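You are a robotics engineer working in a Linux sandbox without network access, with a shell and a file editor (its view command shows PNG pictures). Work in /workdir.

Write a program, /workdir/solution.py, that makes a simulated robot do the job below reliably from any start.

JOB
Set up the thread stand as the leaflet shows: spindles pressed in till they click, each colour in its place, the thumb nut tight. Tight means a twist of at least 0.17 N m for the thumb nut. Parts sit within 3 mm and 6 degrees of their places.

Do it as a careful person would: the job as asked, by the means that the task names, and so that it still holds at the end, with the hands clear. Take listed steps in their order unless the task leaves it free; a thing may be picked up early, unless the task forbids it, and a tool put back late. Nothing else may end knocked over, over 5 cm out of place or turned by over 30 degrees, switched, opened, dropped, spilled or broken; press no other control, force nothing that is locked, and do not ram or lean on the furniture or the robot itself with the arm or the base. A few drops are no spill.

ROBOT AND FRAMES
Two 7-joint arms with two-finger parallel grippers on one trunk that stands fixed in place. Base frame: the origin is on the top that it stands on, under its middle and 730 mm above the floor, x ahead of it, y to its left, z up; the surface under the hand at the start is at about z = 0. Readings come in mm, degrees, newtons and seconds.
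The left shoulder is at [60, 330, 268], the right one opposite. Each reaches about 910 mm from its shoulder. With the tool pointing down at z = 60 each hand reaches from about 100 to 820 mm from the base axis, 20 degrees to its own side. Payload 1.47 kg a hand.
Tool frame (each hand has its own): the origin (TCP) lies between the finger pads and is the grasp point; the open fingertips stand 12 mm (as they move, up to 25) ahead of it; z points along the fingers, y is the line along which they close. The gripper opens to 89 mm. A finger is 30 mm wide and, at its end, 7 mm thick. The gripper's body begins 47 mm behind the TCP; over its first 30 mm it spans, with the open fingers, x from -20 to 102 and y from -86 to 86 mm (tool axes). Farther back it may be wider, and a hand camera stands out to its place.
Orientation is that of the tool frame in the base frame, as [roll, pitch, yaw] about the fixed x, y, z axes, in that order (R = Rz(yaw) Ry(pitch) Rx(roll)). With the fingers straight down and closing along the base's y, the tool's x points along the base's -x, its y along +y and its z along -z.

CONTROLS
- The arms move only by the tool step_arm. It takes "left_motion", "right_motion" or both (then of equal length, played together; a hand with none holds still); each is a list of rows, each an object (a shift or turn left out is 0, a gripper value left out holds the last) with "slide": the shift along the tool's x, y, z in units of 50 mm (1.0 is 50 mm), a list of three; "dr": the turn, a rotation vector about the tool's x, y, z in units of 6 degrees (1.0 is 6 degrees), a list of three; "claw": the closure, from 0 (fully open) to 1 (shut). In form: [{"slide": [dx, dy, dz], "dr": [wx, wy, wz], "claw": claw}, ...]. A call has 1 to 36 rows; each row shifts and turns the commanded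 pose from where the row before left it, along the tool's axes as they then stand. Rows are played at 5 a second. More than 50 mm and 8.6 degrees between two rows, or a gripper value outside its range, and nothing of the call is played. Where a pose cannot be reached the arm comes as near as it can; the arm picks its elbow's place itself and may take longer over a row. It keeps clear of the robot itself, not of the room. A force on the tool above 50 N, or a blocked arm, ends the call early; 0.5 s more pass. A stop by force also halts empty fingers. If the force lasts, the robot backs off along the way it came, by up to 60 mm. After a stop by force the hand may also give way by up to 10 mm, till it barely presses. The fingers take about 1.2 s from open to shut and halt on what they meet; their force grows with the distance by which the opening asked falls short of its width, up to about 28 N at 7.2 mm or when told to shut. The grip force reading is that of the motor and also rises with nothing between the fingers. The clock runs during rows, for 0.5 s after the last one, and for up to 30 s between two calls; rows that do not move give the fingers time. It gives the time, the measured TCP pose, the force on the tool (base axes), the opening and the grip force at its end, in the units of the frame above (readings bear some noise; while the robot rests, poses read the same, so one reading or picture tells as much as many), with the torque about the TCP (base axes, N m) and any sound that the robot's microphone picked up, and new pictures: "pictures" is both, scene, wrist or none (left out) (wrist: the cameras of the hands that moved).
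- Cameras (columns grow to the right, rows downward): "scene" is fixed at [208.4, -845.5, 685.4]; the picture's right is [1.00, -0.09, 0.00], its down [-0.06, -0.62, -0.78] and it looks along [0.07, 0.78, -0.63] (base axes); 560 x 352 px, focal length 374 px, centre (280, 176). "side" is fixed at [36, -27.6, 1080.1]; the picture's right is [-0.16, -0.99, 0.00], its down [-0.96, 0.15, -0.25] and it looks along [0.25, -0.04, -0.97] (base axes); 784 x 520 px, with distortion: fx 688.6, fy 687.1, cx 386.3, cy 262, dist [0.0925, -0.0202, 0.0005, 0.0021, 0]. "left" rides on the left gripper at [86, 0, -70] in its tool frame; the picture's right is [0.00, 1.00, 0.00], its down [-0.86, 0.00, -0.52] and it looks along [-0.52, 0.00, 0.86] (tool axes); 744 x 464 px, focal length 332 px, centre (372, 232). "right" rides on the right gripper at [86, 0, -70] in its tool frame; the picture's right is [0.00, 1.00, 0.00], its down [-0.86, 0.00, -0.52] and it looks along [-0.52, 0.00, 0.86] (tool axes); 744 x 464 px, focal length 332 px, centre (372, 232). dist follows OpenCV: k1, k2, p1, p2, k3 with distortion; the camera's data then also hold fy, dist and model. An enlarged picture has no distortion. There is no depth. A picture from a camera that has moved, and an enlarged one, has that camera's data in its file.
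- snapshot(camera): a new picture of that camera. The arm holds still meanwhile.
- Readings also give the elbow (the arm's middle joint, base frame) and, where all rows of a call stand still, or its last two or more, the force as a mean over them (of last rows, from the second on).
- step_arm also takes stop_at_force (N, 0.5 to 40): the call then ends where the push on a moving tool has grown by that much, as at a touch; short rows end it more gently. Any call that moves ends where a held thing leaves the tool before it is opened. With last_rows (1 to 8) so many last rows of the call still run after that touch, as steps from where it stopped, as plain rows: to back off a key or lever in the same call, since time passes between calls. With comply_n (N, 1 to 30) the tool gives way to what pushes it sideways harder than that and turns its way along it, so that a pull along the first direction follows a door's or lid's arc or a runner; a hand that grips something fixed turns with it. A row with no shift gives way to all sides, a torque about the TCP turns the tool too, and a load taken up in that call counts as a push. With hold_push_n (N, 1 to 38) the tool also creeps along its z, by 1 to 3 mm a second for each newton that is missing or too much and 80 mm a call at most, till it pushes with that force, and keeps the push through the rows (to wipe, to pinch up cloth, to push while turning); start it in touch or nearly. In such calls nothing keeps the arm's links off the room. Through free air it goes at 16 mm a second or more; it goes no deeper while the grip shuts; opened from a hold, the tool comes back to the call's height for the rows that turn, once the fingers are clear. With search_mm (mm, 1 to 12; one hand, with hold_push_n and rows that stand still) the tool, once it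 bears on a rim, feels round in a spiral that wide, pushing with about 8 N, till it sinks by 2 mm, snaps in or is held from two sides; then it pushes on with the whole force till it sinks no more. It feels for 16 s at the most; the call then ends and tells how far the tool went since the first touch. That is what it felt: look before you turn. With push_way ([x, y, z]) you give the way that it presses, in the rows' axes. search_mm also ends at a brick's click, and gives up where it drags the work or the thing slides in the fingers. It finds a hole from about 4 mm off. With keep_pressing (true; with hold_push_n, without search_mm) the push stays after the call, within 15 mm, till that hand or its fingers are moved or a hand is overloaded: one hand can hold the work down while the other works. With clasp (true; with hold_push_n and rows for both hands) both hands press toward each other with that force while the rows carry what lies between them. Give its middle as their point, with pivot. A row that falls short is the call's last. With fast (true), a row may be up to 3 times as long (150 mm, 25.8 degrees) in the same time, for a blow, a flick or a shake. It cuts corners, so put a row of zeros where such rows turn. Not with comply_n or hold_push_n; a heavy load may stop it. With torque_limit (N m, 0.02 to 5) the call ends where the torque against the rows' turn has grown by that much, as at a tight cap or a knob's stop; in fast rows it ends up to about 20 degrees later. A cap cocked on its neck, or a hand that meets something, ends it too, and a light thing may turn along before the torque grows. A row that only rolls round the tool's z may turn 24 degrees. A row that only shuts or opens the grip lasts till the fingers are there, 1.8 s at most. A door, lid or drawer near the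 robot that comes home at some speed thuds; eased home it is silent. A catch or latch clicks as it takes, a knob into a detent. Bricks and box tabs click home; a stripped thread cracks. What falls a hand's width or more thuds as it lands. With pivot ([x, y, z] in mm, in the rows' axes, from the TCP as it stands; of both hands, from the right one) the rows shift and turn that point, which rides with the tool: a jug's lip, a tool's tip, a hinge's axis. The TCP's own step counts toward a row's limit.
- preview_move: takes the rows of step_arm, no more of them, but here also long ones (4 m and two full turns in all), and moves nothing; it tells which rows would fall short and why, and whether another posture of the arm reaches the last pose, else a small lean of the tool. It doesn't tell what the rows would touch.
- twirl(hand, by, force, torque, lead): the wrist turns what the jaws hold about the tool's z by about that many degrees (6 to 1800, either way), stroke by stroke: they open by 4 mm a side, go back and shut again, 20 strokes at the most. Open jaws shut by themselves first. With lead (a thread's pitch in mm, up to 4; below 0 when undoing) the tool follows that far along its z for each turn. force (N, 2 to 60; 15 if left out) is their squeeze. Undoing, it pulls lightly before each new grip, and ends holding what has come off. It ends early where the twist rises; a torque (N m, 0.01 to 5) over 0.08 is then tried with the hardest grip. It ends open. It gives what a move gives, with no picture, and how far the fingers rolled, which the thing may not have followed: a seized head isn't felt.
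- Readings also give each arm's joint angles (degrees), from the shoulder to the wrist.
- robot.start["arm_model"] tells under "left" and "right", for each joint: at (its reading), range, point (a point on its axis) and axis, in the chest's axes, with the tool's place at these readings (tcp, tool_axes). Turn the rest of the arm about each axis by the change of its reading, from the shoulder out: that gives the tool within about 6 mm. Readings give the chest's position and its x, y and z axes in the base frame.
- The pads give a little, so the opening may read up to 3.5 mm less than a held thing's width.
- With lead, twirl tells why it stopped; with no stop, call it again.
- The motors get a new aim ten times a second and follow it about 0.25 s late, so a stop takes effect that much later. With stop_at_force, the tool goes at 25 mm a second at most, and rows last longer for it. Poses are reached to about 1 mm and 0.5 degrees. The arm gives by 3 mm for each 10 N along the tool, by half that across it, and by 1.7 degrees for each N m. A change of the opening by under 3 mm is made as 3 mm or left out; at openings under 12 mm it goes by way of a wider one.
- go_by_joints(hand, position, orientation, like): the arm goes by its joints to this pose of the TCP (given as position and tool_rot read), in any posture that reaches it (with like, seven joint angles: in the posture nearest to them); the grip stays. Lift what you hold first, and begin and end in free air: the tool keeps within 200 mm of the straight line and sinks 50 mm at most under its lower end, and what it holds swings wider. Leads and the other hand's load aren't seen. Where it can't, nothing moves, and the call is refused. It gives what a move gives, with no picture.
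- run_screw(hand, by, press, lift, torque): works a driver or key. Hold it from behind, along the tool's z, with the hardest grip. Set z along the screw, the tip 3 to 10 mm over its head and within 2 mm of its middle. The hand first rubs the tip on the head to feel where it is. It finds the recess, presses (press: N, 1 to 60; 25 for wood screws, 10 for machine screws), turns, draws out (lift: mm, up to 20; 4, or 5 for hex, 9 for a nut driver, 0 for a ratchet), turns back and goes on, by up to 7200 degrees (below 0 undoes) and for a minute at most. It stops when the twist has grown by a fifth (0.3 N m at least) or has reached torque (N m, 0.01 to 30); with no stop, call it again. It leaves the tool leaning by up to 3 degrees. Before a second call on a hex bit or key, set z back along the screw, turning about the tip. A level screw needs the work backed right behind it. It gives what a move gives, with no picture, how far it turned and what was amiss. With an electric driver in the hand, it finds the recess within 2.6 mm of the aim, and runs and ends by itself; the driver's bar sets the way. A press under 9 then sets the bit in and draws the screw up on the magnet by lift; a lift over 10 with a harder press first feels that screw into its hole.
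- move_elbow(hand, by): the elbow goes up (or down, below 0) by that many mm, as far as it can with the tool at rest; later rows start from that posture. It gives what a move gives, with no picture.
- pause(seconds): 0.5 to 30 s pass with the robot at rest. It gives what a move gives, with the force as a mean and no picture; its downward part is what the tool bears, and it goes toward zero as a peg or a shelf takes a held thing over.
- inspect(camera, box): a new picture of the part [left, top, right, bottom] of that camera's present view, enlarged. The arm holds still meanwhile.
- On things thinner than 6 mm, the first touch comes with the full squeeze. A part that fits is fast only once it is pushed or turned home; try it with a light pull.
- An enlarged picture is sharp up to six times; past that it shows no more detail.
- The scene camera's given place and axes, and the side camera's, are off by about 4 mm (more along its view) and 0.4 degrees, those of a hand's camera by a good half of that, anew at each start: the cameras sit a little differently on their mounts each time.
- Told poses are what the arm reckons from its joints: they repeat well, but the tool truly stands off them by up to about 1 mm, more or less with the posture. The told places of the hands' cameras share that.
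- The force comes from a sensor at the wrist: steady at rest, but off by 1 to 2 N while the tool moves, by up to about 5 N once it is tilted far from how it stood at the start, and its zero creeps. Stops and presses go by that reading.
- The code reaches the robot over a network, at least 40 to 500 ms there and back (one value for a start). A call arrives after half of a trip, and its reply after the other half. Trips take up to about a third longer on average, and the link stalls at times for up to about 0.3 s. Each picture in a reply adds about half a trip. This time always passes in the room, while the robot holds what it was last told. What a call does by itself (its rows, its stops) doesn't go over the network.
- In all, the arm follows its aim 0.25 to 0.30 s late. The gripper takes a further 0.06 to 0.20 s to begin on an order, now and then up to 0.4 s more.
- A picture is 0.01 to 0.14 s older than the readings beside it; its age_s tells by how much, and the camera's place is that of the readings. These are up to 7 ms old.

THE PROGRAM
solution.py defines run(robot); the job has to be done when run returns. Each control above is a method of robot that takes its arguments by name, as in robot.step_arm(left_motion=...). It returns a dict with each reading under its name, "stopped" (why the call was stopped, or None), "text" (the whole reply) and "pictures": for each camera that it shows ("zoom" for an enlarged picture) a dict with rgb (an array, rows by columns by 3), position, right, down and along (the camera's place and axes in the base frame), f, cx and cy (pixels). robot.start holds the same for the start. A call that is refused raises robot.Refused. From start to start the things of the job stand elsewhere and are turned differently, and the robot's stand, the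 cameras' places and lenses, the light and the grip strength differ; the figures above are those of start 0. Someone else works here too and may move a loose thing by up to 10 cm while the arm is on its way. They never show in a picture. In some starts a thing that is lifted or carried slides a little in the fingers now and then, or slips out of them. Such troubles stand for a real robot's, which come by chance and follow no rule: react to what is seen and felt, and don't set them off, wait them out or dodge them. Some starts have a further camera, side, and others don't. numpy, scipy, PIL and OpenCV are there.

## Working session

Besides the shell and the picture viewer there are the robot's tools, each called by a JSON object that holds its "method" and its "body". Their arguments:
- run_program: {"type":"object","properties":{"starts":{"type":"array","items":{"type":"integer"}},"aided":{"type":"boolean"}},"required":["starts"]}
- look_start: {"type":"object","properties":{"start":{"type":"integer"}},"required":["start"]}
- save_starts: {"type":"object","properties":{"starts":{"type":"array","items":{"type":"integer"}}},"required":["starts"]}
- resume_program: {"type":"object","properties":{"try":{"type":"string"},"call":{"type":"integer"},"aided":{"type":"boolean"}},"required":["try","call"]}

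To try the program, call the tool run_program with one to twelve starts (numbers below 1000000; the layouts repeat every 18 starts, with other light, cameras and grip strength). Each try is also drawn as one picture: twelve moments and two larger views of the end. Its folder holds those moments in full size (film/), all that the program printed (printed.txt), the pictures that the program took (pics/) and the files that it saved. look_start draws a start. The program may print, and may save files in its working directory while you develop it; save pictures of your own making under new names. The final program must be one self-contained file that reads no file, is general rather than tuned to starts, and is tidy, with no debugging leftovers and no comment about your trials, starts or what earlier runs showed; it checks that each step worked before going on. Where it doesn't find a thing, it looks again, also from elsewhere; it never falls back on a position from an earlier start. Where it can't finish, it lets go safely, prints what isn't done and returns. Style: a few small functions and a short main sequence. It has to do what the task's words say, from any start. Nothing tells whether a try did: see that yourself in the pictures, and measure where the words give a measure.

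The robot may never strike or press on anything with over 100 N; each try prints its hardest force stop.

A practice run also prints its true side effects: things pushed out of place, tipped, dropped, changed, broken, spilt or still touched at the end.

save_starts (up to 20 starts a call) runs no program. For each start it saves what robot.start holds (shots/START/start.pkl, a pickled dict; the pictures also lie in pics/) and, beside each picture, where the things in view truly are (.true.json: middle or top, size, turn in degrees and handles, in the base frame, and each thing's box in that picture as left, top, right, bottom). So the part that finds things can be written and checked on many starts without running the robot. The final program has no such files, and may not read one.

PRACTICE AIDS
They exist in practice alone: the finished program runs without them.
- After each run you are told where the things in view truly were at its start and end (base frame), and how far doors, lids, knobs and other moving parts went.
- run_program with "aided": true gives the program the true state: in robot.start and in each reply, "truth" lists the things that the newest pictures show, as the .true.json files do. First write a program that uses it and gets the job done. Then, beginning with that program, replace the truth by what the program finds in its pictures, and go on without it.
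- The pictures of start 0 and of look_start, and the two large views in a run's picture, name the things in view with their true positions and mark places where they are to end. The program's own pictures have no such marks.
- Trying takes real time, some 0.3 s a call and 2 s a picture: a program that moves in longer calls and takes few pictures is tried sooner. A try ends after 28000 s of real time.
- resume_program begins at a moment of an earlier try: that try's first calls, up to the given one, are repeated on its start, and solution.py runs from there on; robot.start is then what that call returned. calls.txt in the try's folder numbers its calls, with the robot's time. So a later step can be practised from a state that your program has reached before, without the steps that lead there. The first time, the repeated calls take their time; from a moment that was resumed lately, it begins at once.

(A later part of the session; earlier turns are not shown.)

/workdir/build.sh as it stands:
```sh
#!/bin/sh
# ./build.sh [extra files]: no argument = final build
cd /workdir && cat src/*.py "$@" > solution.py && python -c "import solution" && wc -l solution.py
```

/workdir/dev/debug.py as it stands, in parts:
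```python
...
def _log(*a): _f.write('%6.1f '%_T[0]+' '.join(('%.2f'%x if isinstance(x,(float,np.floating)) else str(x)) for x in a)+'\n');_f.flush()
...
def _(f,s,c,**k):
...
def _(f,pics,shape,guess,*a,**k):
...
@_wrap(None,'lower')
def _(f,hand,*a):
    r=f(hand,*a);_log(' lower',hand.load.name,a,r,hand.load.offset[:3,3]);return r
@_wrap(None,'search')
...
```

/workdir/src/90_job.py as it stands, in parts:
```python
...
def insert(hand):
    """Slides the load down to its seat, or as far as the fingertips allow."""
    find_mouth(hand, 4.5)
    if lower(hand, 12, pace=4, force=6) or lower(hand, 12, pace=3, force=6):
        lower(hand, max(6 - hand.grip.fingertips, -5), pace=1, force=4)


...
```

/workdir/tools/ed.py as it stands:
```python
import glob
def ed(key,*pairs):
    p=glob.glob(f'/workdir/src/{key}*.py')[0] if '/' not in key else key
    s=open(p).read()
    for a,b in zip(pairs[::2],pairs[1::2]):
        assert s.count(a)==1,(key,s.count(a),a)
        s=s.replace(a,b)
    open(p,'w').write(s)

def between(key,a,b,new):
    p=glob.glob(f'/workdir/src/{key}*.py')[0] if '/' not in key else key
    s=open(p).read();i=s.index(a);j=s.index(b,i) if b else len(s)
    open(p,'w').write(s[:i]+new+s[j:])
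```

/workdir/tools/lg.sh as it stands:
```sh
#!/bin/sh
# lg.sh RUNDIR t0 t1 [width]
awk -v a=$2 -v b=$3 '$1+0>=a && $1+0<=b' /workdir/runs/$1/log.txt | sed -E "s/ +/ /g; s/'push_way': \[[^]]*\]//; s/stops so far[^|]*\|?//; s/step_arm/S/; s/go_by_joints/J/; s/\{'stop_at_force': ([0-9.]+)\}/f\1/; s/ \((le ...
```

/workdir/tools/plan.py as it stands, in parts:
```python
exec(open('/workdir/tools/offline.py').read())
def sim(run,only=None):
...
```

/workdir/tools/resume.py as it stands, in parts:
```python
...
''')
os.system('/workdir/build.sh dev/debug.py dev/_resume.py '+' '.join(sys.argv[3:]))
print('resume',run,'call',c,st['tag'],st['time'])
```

{"method": "run_program", "body": {"starts": [89,90,91,92,93,94,95,96,97,98,99,100], "aided": true}}

```text
start 89: the program ran to its end; ended at 232 s after 106 calls; force stops 0; side effects: stand bobbin red is still touched; picture: runs/024_start89/film.png
truly, at the start (base frame, mm): thread stand base middle [199.0, -28.0, 25.0], turned -173.0 degrees; cone holder middle [196.0, 125.0, 17.0], turned 19.0 degrees; red thread cone middle [252.0, -348.0, 47.0], turned -85.0 degrees; cone holder middle [293.0, 252.0, 25.0], turned -112.0 degrees; yellow thread cone middle [186.0, -384.0, 47.0], turned 2.0 degrees; cone holder middle [336.0, 148.0, 25.0], turned -136.0 degrees; blue thread cone middle [245.0, -270.0, 47.0], turned -85.0 degrees; red bobbin middle [151.0, -260.0, 14.0], turned -161.0 degrees; blue bobbin middle [298.0, -283.0, 14.0], turned 174.0 degrees; mast middle [351.0, 299.0, 107.0], turned -91.0 degrees; thread guide bar middle [351.0, -340.0, 25.0], turned -85.0 degrees; spindle middle [256.0, 316.0, 58.0], turned -91.0 degrees; spindle middle [255.0, 251.0, 58.0], turned -91.0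 degrees; spindle middle [254.0, 186.0, 58.0], turned -91.0 degrees; thumb nut middle [151.0, 332.0, 19.0], turned -48.0 degrees; leaflet middle [530.0, -35.0, 133.0], turned -90.0 degrees
truly, at the end (base frame, mm): thread stand base middle [199.0, -28.0, 25.0], turned -173.0 degrees; cone holder middle [196.0, 125.0, 17.0], turned 19.0 degrees; red thread cone middle [252.0, -348.0, 47.0], turned -85.0 degrees; cone holder middle [293.0, 252.0, 25.0], turned -112.0 degrees; yellow thread cone middle [186.0, -384.0, 47.0], turned 2.0 degrees; cone holder middle [336.0, 148.0, 25.0], turned -136.0 degrees; blue thread cone middle [245.0, -270.0, 47.0], turned -85.0 degrees; red bobbin middle [231.0, 23.0, 26.0], turned -142.0 degrees; blue bobbin middle [298.0, -283.0, 14.0], turned 174.0 degrees; mast middle [351.0, 299.0, 107.0], turned -91.0 degrees; thread guide bar middle [351.0, -340.0, 25.0], turned -85.0 degrees; spindle middle [256.0, 316.0, 58.0], turned -91.0 degrees; spindle middle [255.0, 251.0, 58.0], turned -91.0 degrees; spindle middle [254.0, 186.0, 58.0], turned -91.0 degrees; thumb nut middle [151.0, 332.0, 19.0], turned -48.0 degrees; parts board middle [270.0, 251.0, 21.0], turned -91.0 degrees
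TypeError: _() got an unexpected keyword argument 'pace'

start 90: the program ran to its end; ended at 247 s after 97 calls; force stops 0; side effects: stand bobbin red is still touched; picture: runs/024_start90/film.png
truly, at the start (base frame, mm): thread stand base middle [315.0, -98.0, 25.0], turned 9.0 degrees; cone holder middle [374.0, 68.0, 21.0], turned -92.0 degrees; red thread cone middle [321.0, -353.0, 47.0], turned 18.0 degrees; cone holder middle [424.0, 161.0, 25.0], turned 49.0 degrees; yellow thread cone middle [307.0, -447.0, 47.0], turned -84.0 degrees; cone holder middle [247.0, 234.0, 25.0], turned -112.0 degrees; blue thread cone middle [189.0, -266.0, 45.0], turned -175.0 degrees; red bobbin middle [188.0, -436.0, 11.0], turned 166.0 degrees; blue bobbin middle [278.0, -280.0, 14.0], turned 57.0 degrees; mast middle [405.0, 240.0, 107.0], turned -90.0 degrees; thread guide bar middle [397.0, -359.0, 25.0], turned -84.0 degrees; spindle middle [310.0, 255.0, 58.0], turned -90.0 degrees; spindle middle [310.0, 190.0, 58.0], turned -90.0 degrees; spindle middle [310.0, 125.0, 58.0], turned -90.0 degrees; thumb nut middle [362.0, 287.0, 19.0], turned -64.0 degrees; leaflet middle [577.0, -63.0, 133.0], turned -91.0 degrees
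truly, at the end (base frame, mm): thread stand base middle [315.0, -98.0, 25.0], turned 9.0 degrees; cone holder middle [374.0, 68.0, 21.0], turned -92.0 degrees; red thread cone middle [321.0, -353.0, 47.0], turned 18.0 degrees; cone holder middle [424.0, 161.0, 25.0], turned 49.0 degrees; yellow thread cone middle [307.0, -447.0, 47.0], turned -84.0 degrees; cone holder middle [247.0, 234.0, 25.0], turned -112.0 degrees; blue thread cone middle [189.0, -266.0, 45.0], turned -175.0 degrees; red bobbin middle [285.0, -150.0, 34.0], turned -99.0 degrees; blue bobbin middle [278.0, -280.0, 14.0], turned 57.0 degrees; mast middle [405.0, 240.0, 107.0], turned -90.0 degrees; thread guide bar middle [397.0, -359.0, 25.0], turned -84.0 degrees; spindle middle [310.0, 255.0, 58.0], turned -90.0 degrees; spindle middle [310.0, 190.0, 58.0], turned -90.0 degrees; spindle middle [310.0, 125.0, 58.0], turned -90.0 degrees; thumb nut middle [362.0, 287.0, 19.0], turned -64.0 degrees; parts board middle [313.0, -368.0, 10.0], turned -84.0 degrees
TypeError: _() got an unexpected keyword argument 'pace'

start 91: the program ran to its end; ended at 223 s after 105 calls; force stops 0; side effects: stand bobbin red is still touched; picture: runs/024_start91/film.png
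truly, at the start (base frame, mm): thread stand base middle [291.0, -27.0, 25.0], turned -21.0 degrees; cone holder middle [456.0, 231.0, 25.0], turned -146.0 degrees; red thread cone middle [382.0, -231.0, 47.0], turned 160.0 degrees; cone holder middle [237.0, 226.0, 23.0], turned 25.0 degrees; yellow thread cone middle [249.0, -408.0, 44.0], turned -93.0 degrees; cone holder middle [308.0, 229.0, 25.0], turned 18.0 degrees; blue thread cone middle [234.0, -226.0, 44.0], turned -103.0 degrees; red bobbin middle [389.0, -315.0, 14.0], turned 57.0 degrees; blue bobbin middle [305.0, -290.0, 14.0], turned -77.0 degrees; mast middle [447.0, 273.0, 107.0], turned -85.0 degrees; thread guide bar middle [461.0, -300.0, 25.0], turned -83.0 degrees; spindle middle [352.0, 280.0, 58.0], turned -85.0 degrees; spindle middle [357.0, 216.0, 58.0], turned -85.0 degrees; spindle middle [362.0, 151.0, 58.0], turned -85.0 degrees; thumb nut middle [307.0, 300.0, 19.0], turned -1.0 degrees; parts board middle [372.0, 217.0, 21.0], turned -85.0 degrees
truly, at the end (base frame, mm): thread stand base middle [291.0, -27.0, 25.0], turned -21.0 degrees; cone holder middle [456.0, 231.0, 25.0], turned -146.0 degrees; red thread cone middle [382.0, -231.0, 47.0], turned 160.0 degrees; cone holder middle [237.0, 226.0, 23.0], turned 25.0 degrees; yellow thread cone middle [249.0, -408.0, 44.0], turned -93.0 degrees; cone holder middle [308.0, 229.0, 25.0], turned 18.0 degrees; blue thread cone middle [234.0, -226.0, 44.0], turned -103.0 degrees; red bobbin middle [239.0, -58.0, 33.0], turned 60.0 degrees; blue bobbin middle [305.0, -290.0, 14.0], turned -77.0 degrees; mast middle [447.0, 273.0, 107.0], turned -85.0 degrees; thread guide bar middle [461.0, -300.0, 25.0], turned -83.0 degrees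; spindle middle [352.0, 280.0, 58.0], turned -85.0 degrees; spindle middle [357.0, 216.0, 58.0], turned -85.0 degrees; spindle middle [362.0, 151.0, 58.0], turned -85.0 degrees; thumb nut middle [307.0, 300.0, 19.0], turned -1.0 degrees; parts board middle [377.0, -311.0, 10.0], turned -83.0 degrees
TypeError: _() got an unexpected keyword argument 'pace'

start 92: the program ran to its end; ended at 226 s after 98 calls; force stops 0; side effects: stand bobbin red is still touched; picture: runs/024_start92/film.png
truly, at the start (base frame, mm): thread stand base middle [242.0, -98.0, 25.0], turned 172.0 degrees; cone holder middle [463.0, 261.0, 21.0], turned 38.0 degrees; red thread cone middle [200.0, -247.0, 45.0], turned 7.0 degrees; cone holder middle [253.0, 87.0, 25.0], turned 114.0 degrees; yellow thread cone middle [188.0, -322.0, 44.0], turned -97.0 degrees; cone holder middle [270.0, 246.0, 25.0], turned -108.0 degrees; blue thread cone middle [322.0, -264.0, 47.0], turned -97.0 degrees; red bobbin middle [256.0, -332.0, 14.0], turned 8.0 degrees; blue bobbin middle [210.0, -411.0, 14.0], turned -128.0 degrees; mast middle [400.0, 226.0, 107.0], turned -94.0 degrees; thread guide bar middle [411.0, -354.0, 25.0], turned -97.0 degrees; spindle middle [306.0, 247.0, 58.0], turned -94.0 degrees; spindle middle [302.0, 183.0, 58.0], turned -94.0 degrees; spindle middle [297.0, 118.0, 58.0], turned -94.0 degrees; thumb nut middle [395.0, 139.0, 19.0], turned 85.0 degrees; leaflet middle [580.0, -85.0, 133.0], turned -90.0 degrees
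truly, at the end (base frame, mm): thread stand base middle [242.0, -98.0, 25.0], turned 172.0 degrees; cone holder middle [463.0, 261.0, 21.0], turned 38.0 degrees; red thread cone middle [200.0, -247.0, 45.0], turned 7.0 degrees; cone holder middle [253.0, 87.0, 25.0], turned 114.0 degrees; yellow thread cone middle [188.0, -322.0, 44.0], turned -97.0 degrees; cone holder middle [270.0, 246.0, 25.0], turned -108.0 degrees; blue thread cone middle [322.0, -264.0, 47.0], turned -97.0 degrees; red bobbin middle [286.0, -57.0, 34.0], turned 64.0 degrees; blue bobbin middle [210.0, -411.0, 14.0], turned -128.0 degrees; mast middle [400.0, 226.0, 107.0], turned -94.0 degrees; thread guide bar middle [411.0, -354.0, 25.0], turned -97.0 degrees; spindle middle [306.0, 247.0, 58.0], turned -94.0 degrees; spindle middle [302.0, 183.0, 58.0], turned -94.0 degrees; spindle middle [297.0, 118.0, 58.0], turned -94.0 degrees; thumb nut middle [395.0, 139.0, 19.0], turned 85.0 degrees; parts board middle [317.0, 182.0, 21.0], turned -94.0 degrees
TypeError: _() got an unexpected keyword argument 'pace'

start 93: the program ran to its end; ended at 256 s after 99 calls; force stops 0; side effects: stand bobbin red is still touched; picture: runs/024_start93/film.png
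truly, at the start (base frame, mm): thread stand base middle [326.0, -93.0, 25.0], turned 39.0 degrees; cone holder middle [436.0, 259.0, 25.0], turned -66.0 degrees; red thread cone middle [290.0, -381.0, 47.0], turned -103.0 degrees; cone holder middle [183.0, 256.0, 21.0], turned -166.0 degrees; yellow thread cone middle [273.0, -457.0, 47.0], turned -103.0 degrees; cone holder middle [345.0, 167.0, 25.0], turned -5.0 degrees; blue thread cone middle [308.0, -305.0, 47.0], turned -103.0 degrees; red bobbin middle [205.0, -449.0, 14.0], turned 11.0 degrees; blue bobbin middle [191.0, -284.0, 10.0], turned 71.0 degrees; mast middle [402.0, 214.0, 107.0], turned -93.0 degrees; thread guide bar middle [387.0, -403.0, 25.0], turned -103.0 degrees; spindle middle [308.0, 234.0, 58.0], turned -93.0 degrees; spindle middle [304.0, 169.0, 58.0], turned -93.0 degrees; spindle middle [301.0, 104.0, 58.0], turned -93.0 degrees; thumb nut middle [441.0, 165.0, 19.0], turned 45.0 degrees; leaflet middle [578.0, -75.0, 133.0], turned -90.0 degrees
truly, at the end (base frame, mm): thread stand base middle [326.0, -93.0, 25.0], turned 39.0 degrees; cone holder middle [436.0, 259.0, 25.0], turned -66.0 degrees; red thread cone middle [290.0, -381.0, 47.0], turned -103.0 degrees; cone holder middle [183.0, 256.0, 21.0], turned -166.0 degrees; yellow thread cone middle [273.0, -457.0, 47.0], turned -103.0 degrees; cone holder middle [345.0, 167.0, 25.0], turned -5.0 degrees; blue thread cone middle [308.0, -305.0, 47.0], turned -103.0 degrees; red bobbin middle [326.0, -153.0, 34.0], turned 44.0 degrees; blue bobbin middle [191.0, -284.0, 10.0], turned 71.0 degrees; mast middle [402.0, 214.0, 107.0], turned -93.0 degrees; thread guide bar middle [387.0, -403.0, 25.0], turned -103.0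 degrees; spindle middle [308.0, 234.0, 58.0], turned -93.0 degrees; spindle middle [304.0, 169.0, 58.0], turned -93.0 degrees; spindle middle [301.0, 104.0, 58.0], turned -93.0 degrees; thumb nut middle [441.0, 165.0, 19.0], turned 45.0 degrees; parts board middle [305.0, -384.0, 10.0], turned -103.0 degrees
TypeError: _() got an unexpected keyword argument 'pace'

start 94: the program ran to its end; ended at 224 s after 100 calls; force stops 0; side effects: stand bobbin red is still touched; picture: runs/024_start94/film.png
truly, at the start (base frame, mm): thread stand base middle [196.0, 25.0, 25.0], turned -117.0 degrees; cone holder middle [161.0, 356.0, 25.0], turned 23.0 degrees; red thread cone middle [260.0, -260.0, 47.0], turned -90.0 degrees; cone holder middle [395.0, 267.0, 25.0], turned 144.0 degrees; yellow thread cone middle [155.0, -367.0, 45.0], turned -2.0 degrees; cone holder middle [309.0, 332.0, 25.0], turned 167.0 degrees; blue thread cone middle [166.0, -168.0, 47.0], turned -30.0 degrees; red bobbin middle [219.0, -336.0, 14.0], turned -91.0 degrees; blue bobbin middle [266.0, -337.0, 14.0], turned 14.0 degrees; mast middle [348.0, 346.0, 107.0], turned -87.0 degrees; thread guide bar middle [360.0, -260.0, 25.0], turned -90.0 degrees; spindle middle [253.0, 356.0, 58.0], turned -87.0 degrees; spindle middle [256.0, 291.0, 58.0], turned -87.0 degrees; spindle middle [259.0, 226.0, 58.0], turned -87.0 degrees; thumb nut middle [312.0, 212.0, 19.0], turned 9.0 degrees; parts board middle [275.0, -260.0, 10.0], turned -90.0 degrees
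truly, at the end (base frame, mm): thread stand base middle [196.0, 25.0, 25.0], turned -117.0 degrees; cone holder middle [161.0, 356.0, 25.0], turned 23.0 degrees; red thread cone middle [260.0, -260.0, 47.0], turned -90.0 degrees; cone holder middle [395.0, 267.0, 25.0], turned 144.0 degrees; yellow thread cone middle [155.0, -367.0, 45.0], turned -2.0 degrees; cone holder middle [309.0, 332.0, 25.0], turned 167.0 degrees; blue thread cone middle [166.0, -168.0, 47.0], turned -30.0 degrees; red bobbin middle [171.0, 80.0, 34.0], turned 1.0 degrees; blue bobbin middle [266.0, -337.0, 14.0], turned 14.0 degrees; mast middle [348.0, 346.0, 107.0], turned -87.0 degrees; thread guide bar middle [360.0, -260.0, 25.0], turned -90.0 degrees; spindle middle [253.0, 356.0, 58.0], turned -87.0 degrees; spindle middle [256.0, 291.0, 58.0], turned -87.0 degrees; spindle middle [259.0, 226.0, 58.0], turned -87.0 degrees; thumb nut middle [312.0, 212.0, 19.0], turned 9.0 degrees; parts board middle [271.0, 291.0, 21.0], turned -87.0 degrees
TypeError: _() got an unexpected keyword argument 'pace'

start 95: the program ran to its end; ended at 231 s after 102 calls; force stops 0; side effects: stand bobbin red is still touched; picture: runs/024_start95/film.png
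truly, at the start (base frame, mm): thread stand base middle [308.0, -30.0, 25.0], turned -8.0 degrees; cone holder middle [433.0, 223.0, 25.0], turned 175.0 degrees; red thread cone middle [321.0, -337.0, 47.0], turned -115.0 degrees; cone holder middle [448.0, 172.0, 22.0], turned -13.0 degrees; yellow thread cone middle [309.0, -421.0, 47.0], turned -84.0 degrees; cone holder middle [207.0, 270.0, 25.0], turned -56.0 degrees; blue thread cone middle [282.0, -242.0, 47.0], turned 34.0 degrees; red bobbin middle [194.0, -349.0, 14.0], turned 33.0 degrees; blue bobbin middle [238.0, -340.0, 14.0], turned -102.0 degrees; mast middle [394.0, 246.0, 107.0], turned -92.0 degrees; thread guide bar middle [399.0, -333.0, 25.0], turned -84.0 degrees; spindle middle [300.0, 265.0, 58.0], turned -92.0 degrees; spindle middle [297.0, 201.0, 58.0], turned -92.0 degrees; spindle middle [295.0, 136.0, 58.0], turned -92.0 degrees; thumb nut middle [410.0, 109.0, 19.0], turned -30.0 degrees; leaflet middle [580.0, -85.0, 133.0], turned -90.0 degrees
truly, at the end (base frame, mm): thread stand base middle [308.0, -30.0, 25.0], turned -8.0 degrees; cone holder middle [433.0, 223.0, 25.0], turned 175.0 degrees; red thread cone middle [321.0, -337.0, 47.0], turned -115.0 degrees; cone holder middle [448.0, 172.0, 22.0], turned -13.0 degrees; yellow thread cone middle [309.0, -421.0, 47.0], turned -84.0 degrees; cone holder middle [207.0, 270.0, 25.0], turned -56.0 degrees; blue thread cone middle [282.0, -242.0, 47.0], turned 34.0 degrees; red bobbin middle [265.0, -72.0, 34.0], turned 60.0 degrees; blue bobbin middle [238.0, -340.0, 14.0], turned -102.0 degrees; mast middle [394.0, 246.0, 107.0], turned -92.0 degrees; thread guide bar middle [399.0, -333.0, 25.0], turned -84.0 degrees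; spindle middle [300.0, 265.0, 58.0], turned -92.0 degrees; spindle middle [297.0, 201.0, 58.0], turned -92.0 degrees; spindle middle [295.0, 136.0, 58.0], turned -92.0 degrees; thumb nut middle [410.0, 109.0, 19.0], turned -30.0 degrees; parts board middle [315.0, -342.0, 10.0], turned -84.0 degrees
TypeError: _() got an unexpected keyword argument 'pace'

start 96: the program ran to its end; ended at 242 s after 108 calls; force stops 0; side effects: stand bobbin red is still touched; picture: runs/024_start96/film.png
truly, at the start (base frame, mm): thread stand base middle [358.0, -35.0, 25.0], turned -169.0 degrees; cone holder middle [233.0, 247.0, 21.0], turned 90.0 degrees; red thread cone middle [305.0, -415.0, 47.0], turned -171.0 degrees; cone holder middle [412.0, 190.0, 25.0], turned -74.0 degrees; yellow thread cone middle [407.0, -373.0, 47.0], turned 11.0 degrees; cone holder middle [438.0, 281.0, 25.0], turned 170.0 degrees; blue thread cone middle [405.0, -259.0, 47.0], turned -61.0 degrees; red bobbin middle [237.0, -415.0, 6.0], turned 76.0 degrees; blue bobbin middle [317.0, -290.0, 14.0], turned 114.0 degrees; mast middle [453.0, 240.0, 107.0], turned -91.0 degrees; thread guide bar middle [473.0, -363.0, 25.0], turned -91.0 degrees; spindle middle [358.0, 256.0, 58.0], turned -91.0 degrees; spindle middle [358.0, 191.0, 58.0], turned -91.0 degrees; spindle middle [357.0, 126.0, 58.0], turned -91.0 degrees; thumb nut middle [432.0, 104.0, 19.0], turned 59.0 degrees; leaflet middle [630.0, -85.0, 133.0], turned -90.0 degrees
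truly, at the end (base frame, mm): thread stand base middle [358.0, -35.0, 25.0], turned -169.0 degrees; cone holder middle [233.0, 247.0, 21.0], turned 90.0 degrees; red thread cone middle [305.0, -415.0, 47.0], turned -171.0 degrees; cone holder middle [412.0, 190.0, 25.0], turned -74.0 degrees; yellow thread cone middle [407.0, -373.0, 47.0], turned 11.0 degrees; cone holder middle [438.0, 281.0, 25.0], turned 170.0 degrees; blue thread cone middle [405.0, -259.0, 47.0], turned -61.0 degrees; red bobbin middle [386.0, 18.0, 33.0], turned 147.0 degrees; blue bobbin middle [317.0, -290.0, 14.0], turned 114.0 degrees; mast middle [453.0, 240.0, 107.0], turned -91.0 degrees; thread guide bar middle [473.0, -363.0, 25.0], turned -91.0 degrees; spindle middle [358.0, 256.0, 58.0], turned -91.0 degrees; spindle middle [358.0, 191.0, 58.0], turned -91.0 degrees; spindle middle [357.0, 126.0, 58.0], turned -91.0 degrees; thumb nut middle [432.0, 104.0, 19.0], turned 59.0 degrees; parts board middle [373.0, 191.0, 21.0], turned -91.0 degrees
TypeError: _() got an unexpected keyword argument 'pace'

start 97: the program ran to its end; ended at 311 s after 104 calls; force stops 0; side effects: stand bobbin red is still touched; picture: runs/024_start97/film.png
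truly, at the start (base frame, mm): thread stand base middle [234.0, -90.0, 25.0], turned 134.0 degrees; cone holder middle [135.0, 131.0, 22.0], turned 122.0 degrees; red thread cone middle [271.0, -366.0, 47.0], turned -93.0 degrees; cone holder middle [174.0, 232.0, 25.0], turned -12.0 degrees; yellow thread cone middle [147.0, -276.0, 44.0], turned -172.0 degrees; cone holder middle [308.0, 101.0, 25.0], turned -18.0 degrees; blue thread cone middle [228.0, -283.0, 47.0], turned -173.0 degrees; red bobbin middle [212.0, -350.0, 14.0], turned -95.0 degrees; blue bobbin middle [154.0, -347.0, 10.0], turned 80.0 degrees; mast middle [345.0, 252.0, 107.0], turned -86.0 degrees; thread guide bar middle [370.0, -371.0, 25.0], turned -93.0 degrees; spindle middle [249.0, 261.0, 58.0], turned -86.0 degrees; spindle middle [254.0, 196.0, 58.0], turned -86.0 degrees; spindle middle [258.0, 131.0, 58.0], turned -86.0 degrees; thumb nut middle [203.0, 286.0, 19.0], turned 21.0 degrees; parts board middle [269.0, 197.0, 21.0], turned -86.0 degrees
truly, at the end (base frame, mm): thread stand base middle [233.0, -89.0, 25.0], turned 134.0 degrees; cone holder middle [135.0, 131.0, 22.0], turned 122.0 degrees; red thread cone middle [271.0, -366.0, 47.0], turned -93.0 degrees; cone holder middle [174.0, 232.0, 25.0], turned -12.0 degrees; yellow thread cone middle [147.0, -276.0, 44.0], turned -172.0 degrees; cone holder middle [308.0, 101.0, 25.0], turned -18.0 degrees; blue thread cone middle [228.0, -283.0, 47.0], turned -173.0 degrees; red bobbin middle [293.0, -82.0, 26.0], turned 79.0 degrees; blue bobbin middle [154.0, -347.0, 10.0], turned 80.0 degrees; mast middle [345.0, 252.0, 107.0], turned -86.0 degrees; thread guide bar middle [370.0, -371.0, 25.0], turned -93.0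 degrees; spindle middle [249.0, 261.0, 58.0], turned -86.0 degrees; spindle middle [254.0, 196.0, 58.0], turned -86.0 degrees; spindle middle [258.0, 131.0, 58.0], turned -86.0 degrees; thumb nut middle [203.0, 286.0, 19.0], turned 21.0 degrees; leaflet middle [530.0, -85.0, 133.0], turned -90.0 degrees
TypeError: _() got an unexpected keyword argument 'pace'

start 98: the program ran to its end; ended at 284 s after 119 calls; force stops 0; side effects: stand bobbin red is still touched; picture: runs/024_start98/film.png
truly, at the start (base frame, mm): thread stand base middle [311.0, 24.0, 25.0], turned 3.0 degrees; cone holder middle [351.0, 375.0, 25.0], turned -7.0 degrees; red thread cone middle [311.0, -258.0, 47.0], turned -165.0 degrees; cone holder middle [267.0, 220.0, 25.0], turned 53.0 degrees; yellow thread cone middle [290.0, -359.0, 47.0], turned -60.0 degrees; cone holder middle [368.0, 171.0, 21.0], turned 91.0 degrees; blue thread cone middle [355.0, -183.0, 47.0], turned -76.0 degrees; red bobbin middle [222.0, -357.0, 14.0], turned -113.0 degrees; blue bobbin middle [246.0, -185.0, 14.0], turned 146.0 degrees; mast middle [405.0, 340.0, 107.0], turned -90.0 degrees; thread guide bar middle [425.0, -272.0, 25.0], turned -89.0 degrees; spindle middle [310.0, 355.0, 58.0], turned -90.0 degrees; spindle middle [310.0, 290.0, 58.0], turned -90.0 degrees; spindle middle [310.0, 225.0, 58.0], turned -90.0 degrees; thumb nut middle [366.0, 232.0, 19.0], turned 8.0 degrees; leaflet middle [580.0, 15.0, 133.0], turned -90.0 degrees
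truly, at the end (base frame, mm): thread stand base middle [311.0, 24.0, 25.0], turned 3.0 degrees; cone holder middle [351.0, 375.0, 25.0], turned -7.0 degrees; red thread cone middle [311.0, -258.0, 47.0], turned -165.0 degrees; cone holder middle [267.0, 220.0, 25.0], turned 53.0 degrees; yellow thread cone middle [290.0, -359.0, 47.0], turned -60.0 degrees; cone holder middle [368.0, 171.0, 21.0], turned 91.0 degrees; blue thread cone middle [355.0, -183.0, 47.0], turned -76.0 degrees; red bobbin middle [276.0, -24.0, 34.0], turned -40.0 degrees; blue bobbin middle [246.0, -185.0, 14.0], turned 146.0 degrees; mast middle [405.0, 340.0, 107.0], turned -90.0 degrees; thread guide bar middle [425.0, -272.0, 25.0], turned -89.0 degrees; spindle middle [310.0, 355.0, 58.0], turned -90.0 degrees; spindle middle [310.0, 290.0, 58.0], turned -90.0 degrees; spindle middle [310.0, 225.0, 58.0], turned -90.0 degrees; thumb nut middle [366.0, 232.0, 19.0], turned 8.0 degrees; parts board middle [340.0, -274.0, 10.0], turned -89.0 degrees
TypeError: _() got an unexpected keyword argument 'pace'

start 99: the program ran to its end; ended at 339 s after 138 calls; force stops 0; side effects: stand bobbin red is still touched; picture: runs/024_start99/film.png
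truly, at the start (base frame, mm): thread stand base middle [239.0, -95.0, 25.0], turned -18.0 degrees; cone holder middle [158.0, 235.0, 25.0], turned 6.0 degrees; red thread cone middle [260.0, -360.0, 47.0], turned -90.0 degrees; cone holder middle [230.0, 191.0, 25.0], turned 99.0 degrees; yellow thread cone middle [260.0, -438.0, 47.0], turned -90.0 degrees; cone holder middle [147.0, 96.0, 21.0], turned -110.0 degrees; blue thread cone middle [259.0, -235.0, 44.0], turned -111.0 degrees; red bobbin middle [152.0, -367.0, 14.0], turned -4.0 degrees; blue bobbin middle [137.0, -434.0, 6.0], turned 112.0 degrees; mast middle [361.0, 235.0, 107.0], turned -88.0 degrees; thread guide bar middle [360.0, -360.0, 25.0], turned -90.0 degrees; spindle middle [266.0, 247.0, 58.0], turned -88.0 degrees; spindle middle [268.0, 182.0, 58.0], turned -88.0 degrees; spindle middle [270.0, 117.0, 58.0], turned -88.0 degrees; thumb nut middle [326.0, 235.0, 19.0], turned 161.0 degrees; leaflet middle [530.0, -85.0, 133.0], turned -90.0 degrees
truly, at the end (base frame, mm): thread stand base middle [239.0, -95.0, 25.0], turned -18.0 degrees; cone holder middle [158.0, 235.0, 25.0], turned 6.0 degrees; red thread cone middle [260.0, -360.0, 47.0], turned -90.0 degrees; cone holder middle [230.0, 191.0, 25.0], turned 99.0 degrees; yellow thread cone middle [180.0, -571.0, 39.0], turned -114.0 degrees; cone holder middle [147.0, 96.0, 21.0], turned -110.0 degrees; blue thread cone middle [259.0, -235.0, 44.0], turned -111.0 degrees; red bobbin middle [189.0, -128.0, 34.0], turned 29.0 degrees; blue bobbin middle [137.0, -434.0, 6.0], turned 112.0 degrees; mast middle [361.0, 235.0, 107.0], turned -88.0 degrees; thread guide bar middle [360.0, -360.0, 25.0], turned -90.0 degrees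; spindle middle [266.0, 247.0, 58.0], turned -88.0 degrees; spindle middle [268.0, 182.0, 58.0], turned -88.0 degrees; spindle middle [270.0, 117.0, 58.0], turned -88.0 degrees; thumb nut middle [326.0, 235.0, 19.0], turned 161.0 degrees; parts board middle [275.0, -360.0, 10.0], turned -90.0 degrees
TypeError: _() got an unexpected keyword argument 'pace'

start 100: the program ran to its end; ended at 245 s after 99 calls; force stops 0; side effects: stand bobbin red is still touched; picture: runs/024_start100/film.png
truly, at the start (base frame, mm): thread stand base middle [371.0, -85.0, 25.0], turned -160.0 degrees; cone holder middle [234.0, 127.0, 22.0], turned -104.0 degrees; red thread cone middle [275.0, -251.0, 47.0], turned -178.0 degrees; cone holder middle [454.0, 181.0, 25.0], turned -57.0 degrees; yellow thread cone middle [375.0, -357.0, 47.0], turned 96.0 degrees; cone holder middle [507.0, 283.0, 22.0], turned 90.0 degrees; blue thread cone middle [254.0, -431.0, 47.0], turned -90.0 degrees; red bobbin middle [244.0, -346.0, 14.0], turned 36.0 degrees; blue bobbin middle [313.0, -352.0, 14.0], turned 39.0 degrees; mast middle [450.0, 258.0, 107.0], turned -91.0 degrees; thread guide bar middle [443.0, -371.0, 25.0], turned -95.0 degrees; spindle middle [355.0, 274.0, 58.0], turned -91.0 degrees; spindle middle [354.0, 209.0, 58.0], turned -91.0 degrees; spindle middle [353.0, 144.0, 58.0], turned -91.0 degrees; thumb nut middle [438.0, 107.0, 19.0], turned 129.0 degrees; leaflet middle [630.0, -127.0, 133.0], turned -90.0 degrees
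truly, at the end (base frame, mm): thread stand base middle [371.0, -85.0, 25.0], turned -160.0 degrees; cone holder middle [234.0, 127.0, 22.0], turned -104.0 degrees; red thread cone middle [275.0, -251.0, 47.0], turned -178.0 degrees; cone holder middle [454.0, 181.0, 25.0], turned -57.0 degrees; yellow thread cone middle [352.0, -410.0, 47.0], turned 98.0 degrees; cone holder middle [507.0, 283.0, 22.0], turned 90.0 degrees; blue thread cone middle [254.0, -431.0, 47.0], turned -90.0 degrees; red bobbin middle [390.0, -28.0, 35.0], turned 128.0 degrees; blue bobbin middle [313.0, -352.0, 14.0], turned 39.0 degrees; mast middle [450.0, 258.0, 107.0], turned -91.0 degrees; thread guide bar middle [443.0, -371.0, 25.0], turned -95.0 degrees; spindle middle [355.0, 274.0, 58.0], turned -91.0 degrees; spindle middle [354.0, 209.0, 58.0], turned -91.0 degrees; spindle middle [353.0, 144.0, 58.0], turned -91.0 degrees; thumb nut middle [438.0, 107.0, 19.0], turned 129.0 degrees; parts board middle [369.0, 209.0, 21.0], turned -91.0 degrees
TypeError: _() got an unexpected keyword argument 'pace'
```

```bash
cd /workdir && python - <<'E'
import sys
sys.path.insert(0,'/workdir/tools')
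from ed import *
ed('dev/debug.py','''def _(f,hand,*a):
    r=f(hand,*a);_log(' lower',''','''def _(f,hand,*a,**k):
    r=f(hand,*a,**k);_log(' lower',''')
E
grep -h " mount" runs/024_start97/log.txt; tools/lg.sh 024_start97 275 311.5 250 | grep -v Traceback | head -30; tools/lg.sh 024_start89 205 232.5 250 | grep -v Traceback | tail -16 | head -15
```

```text
  74.8  mount 4 [-0.4  0.8 -2.3] [0.01, -0.03, -0.01] [234.7 -90.   -0.1] t0.0 y134
 154.3  mount 4 [1.2 0.3 0.3] [-0.14, -0.06, 0.04] [234.3 -89.9   0.2] t0.0 y134
 277.6 J left 0 [468.5 28.2 200.2] F [-0.4 0.2 0. ] T [-0.04, -0.06, -0.03] o 20.80 [ 13. 12. 36. 112. -36. 66. -79.] 
 281.2 J left 0 [357.6 371.2 306.6] F [-0.1 0.2 -0.3] T [-0.05, -0.03, -0.01] o 20.80 [ -8. -46. 0. 145. -0. 69. -0.] 
 283.7 J left 0 [293.8 -83.8 83.9] F [-0.7 -0.1 0.4] T [-0.01, -0.1, -0.02] o 20.80 [ 62. 22. 0. 111. -5. 62. -15.] 
 285.0 fit 68 measure_load BOBBIN ag 0.88 [294.4 -84.2 51. ] t0.5 y134 moved [-0.2 -0.2 0.1] turned [-0.5 -0.1 -0. ] 0.3s
 285.0 fit 69 measure_load BOBBIN ag 0.85 [294.3 -84. 50.8] t0.6 y134 moved [-0.3 0.1 -0.2] turned [-0.5 -0.1 -0. ] 0.3s
 285.0 fit 70 measure_load BOBBIN ag 0.85 [294.3 -84. 50.8] t0.6 y134 moved [-0.3 0.1 -0.1] turned [-0.6 -0.1 -0. ] 0.5s
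 285.0 fit 71 measure_hosts STAND ag 0.82 [234.8 -90.3 0. ] t0.0 y134 moved [ 0.5 -0.5 -0.2] turned [ 0. 0.1 -0.1] 0.7s
 288.7 S left 2 [295.8 -84.1 76.8] F [-0.5 -0.1 0.3] T [-0.02, -0.07, -0.02] o 20.80 
 290.1 S left 3 f4 [295.6 -84.2 71. ] F [-0.6 -0.5 0.4] T [0.03, -0.1, -0.02] o 20.80 
 292.4 S left 11 f3.5 [295.3 -84.3 66.3] F [-1.1 0. 0.5] T [0.0, -0.09, -0.02] o 20.80 stopped in row 8: FORCE
 292.4 lower red bobbin (8, 1, 3.5) False [-0.3 -0.1 13.6]
 294.1 S left 6 f6 [295.1 -84.4 66.1] F [-1.1 -0.2 0.4] T [0.02, -0.09, -0.02] o 20.80 stopped in row 5: FORCE
 294.1 lower red bobbin (8, 1, 6) False [-0.3 0.1 13.4]
 295.8 S left 6 f6 [294.6 -84.5 65.6] F [-0.8 -0.1 0.2] T [0.0, -0.09, -0.02] o 20.80 stopped in row 5: FORCE
 295.8 lower red bobbin (8, 1, 6) False [-0. 0.5 12.9]
 310.9 S left 2 {'hold_push_n': 4, 'search_mm': 3, } [293.2 -80.3 52.6] F [-0.4 -0.8 0.9] T [0.02, -0.08, -0.02] o 19.60 the left tool went since the first touch: [-1.7, 3.9, -0.4] | stopped in row 2: it sank and bears again, or is held from two side
 310.9 END cpu 204.53
 212.1 S right 6 [ 151. -260.2 88.1] F [-0.3 -0.1 -0.5] T [-0.02, -0.02, -0.01] o 19.80 
 215.2 J right 0 [232. 23.4 86.6] F [-0.2 0.1 -0.2] T [-0.02, -0.03, -0.01] o 19.80 [ 64. 21. 0. 114. 1. 75. 1.] 
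 216.3 fit 70 measure_load BOBBIN ag 0.82 [231.3 23. 52. ] t0.0 y-173 moved [-0.3 0.9 0.1] turned [ 0.2 -0. -0. ] 0.3s
 216.3 fit 71 measure_load BOBBIN ag 0.81 [232.1 24.3 52.6] t0.5 y-173 moved [0.5 2.1 0.6] turned [ 0.6 -0.3 -0. ] 0.3s
 216.3 fit 72 measure_load BOBBIN ag 0.83 [232.1 24.3 52.6] t0.7 y-174 moved [0.5 2.2 0.6] turned [ 0.8 0.4 -0.4] 0.5s
 216.3 fit 73 measure_hosts STAND ag 0.62 [199.7 -27.9 1. ] t0.1 y-173 moved [-0. 0.2 0.2] turned [ 0.1 0. -0. ] 0.8s
 220.6 S right 2 [232.5 23.8 80. ] F [-0.3 0. -0.2] T [-0.01, -0.04, -0.01] o 19.80 
 221.8 S right 3 f4 [232.4 24. 73.6] F [-0.4 0. -0.4] T [-0.03, -0.05, 0.01] o 19.80 
 224.0 S right 10 f3.5 [232.3 23.7 69.5] F [-0.6 -0.2 -0.2] T [-0.03, -0.06, 0.0] o 19.80 stopped in row 8: FORCE
 224.0 lower red bobbin (8, 1, 3.5) False [-0.3 -0. 13.7]
 225.4 S right 6 f6 [232.3 23.7 69.4] F [-0.6 0. -0.4] T [-0.03, -0.07, 0.01] o 19.80 stopped in row 4: FORCE
 225.4 lower red bobbin (8, 1, 6) False [-0.3 -0. 13.6]
 226.8 S right 6 f6 [232.3 23.7 69.2] F [-0.6 -0.2 -0.3] T [-0.01, -0.07, 0.0] o 19.80 stopped in row 4: FORCE
 226.8 lower red bobbin (8, 1, 6) False [-0.3 -0. 13.4]
 231.8 S right 2 {'hold_push_n': 4, 'search_mm': 3, } [231.3 22.4 55.3] F [-0.1 0. 0.5] T [-0.05, 0.0, -0.02] o 19.80 the right tool went since the first touch: [-1.1, -1.3, -14.2] | stopped in row 2: it sank and bears again, or is held from two side
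```

```bash
cd /workdir && ./build.sh dev/debug.py && grep -n "^def _(\|^    def _(" dev/debug.py
```

```text
1881 solution.py
26:def _(f,s,c,**k):
45:def _(f,pics,shape,guess,*a,**k):
58:    def _(f,s,hand,thing,*a,_n=_n,**k):
61:def _(f,s,hand,c,w,things):
65:def _(f,hand,*a,**k):
68:def _(f,pic,thing,c,hw,*a,**k):
73:def _(f,*a,**k):
76:def _(f,pl,part,grips,goals,height,but):
88:def _(f,s,r):
92:    def _(f,*a,_n=_n,**k):
95:def _(f,robot):
```

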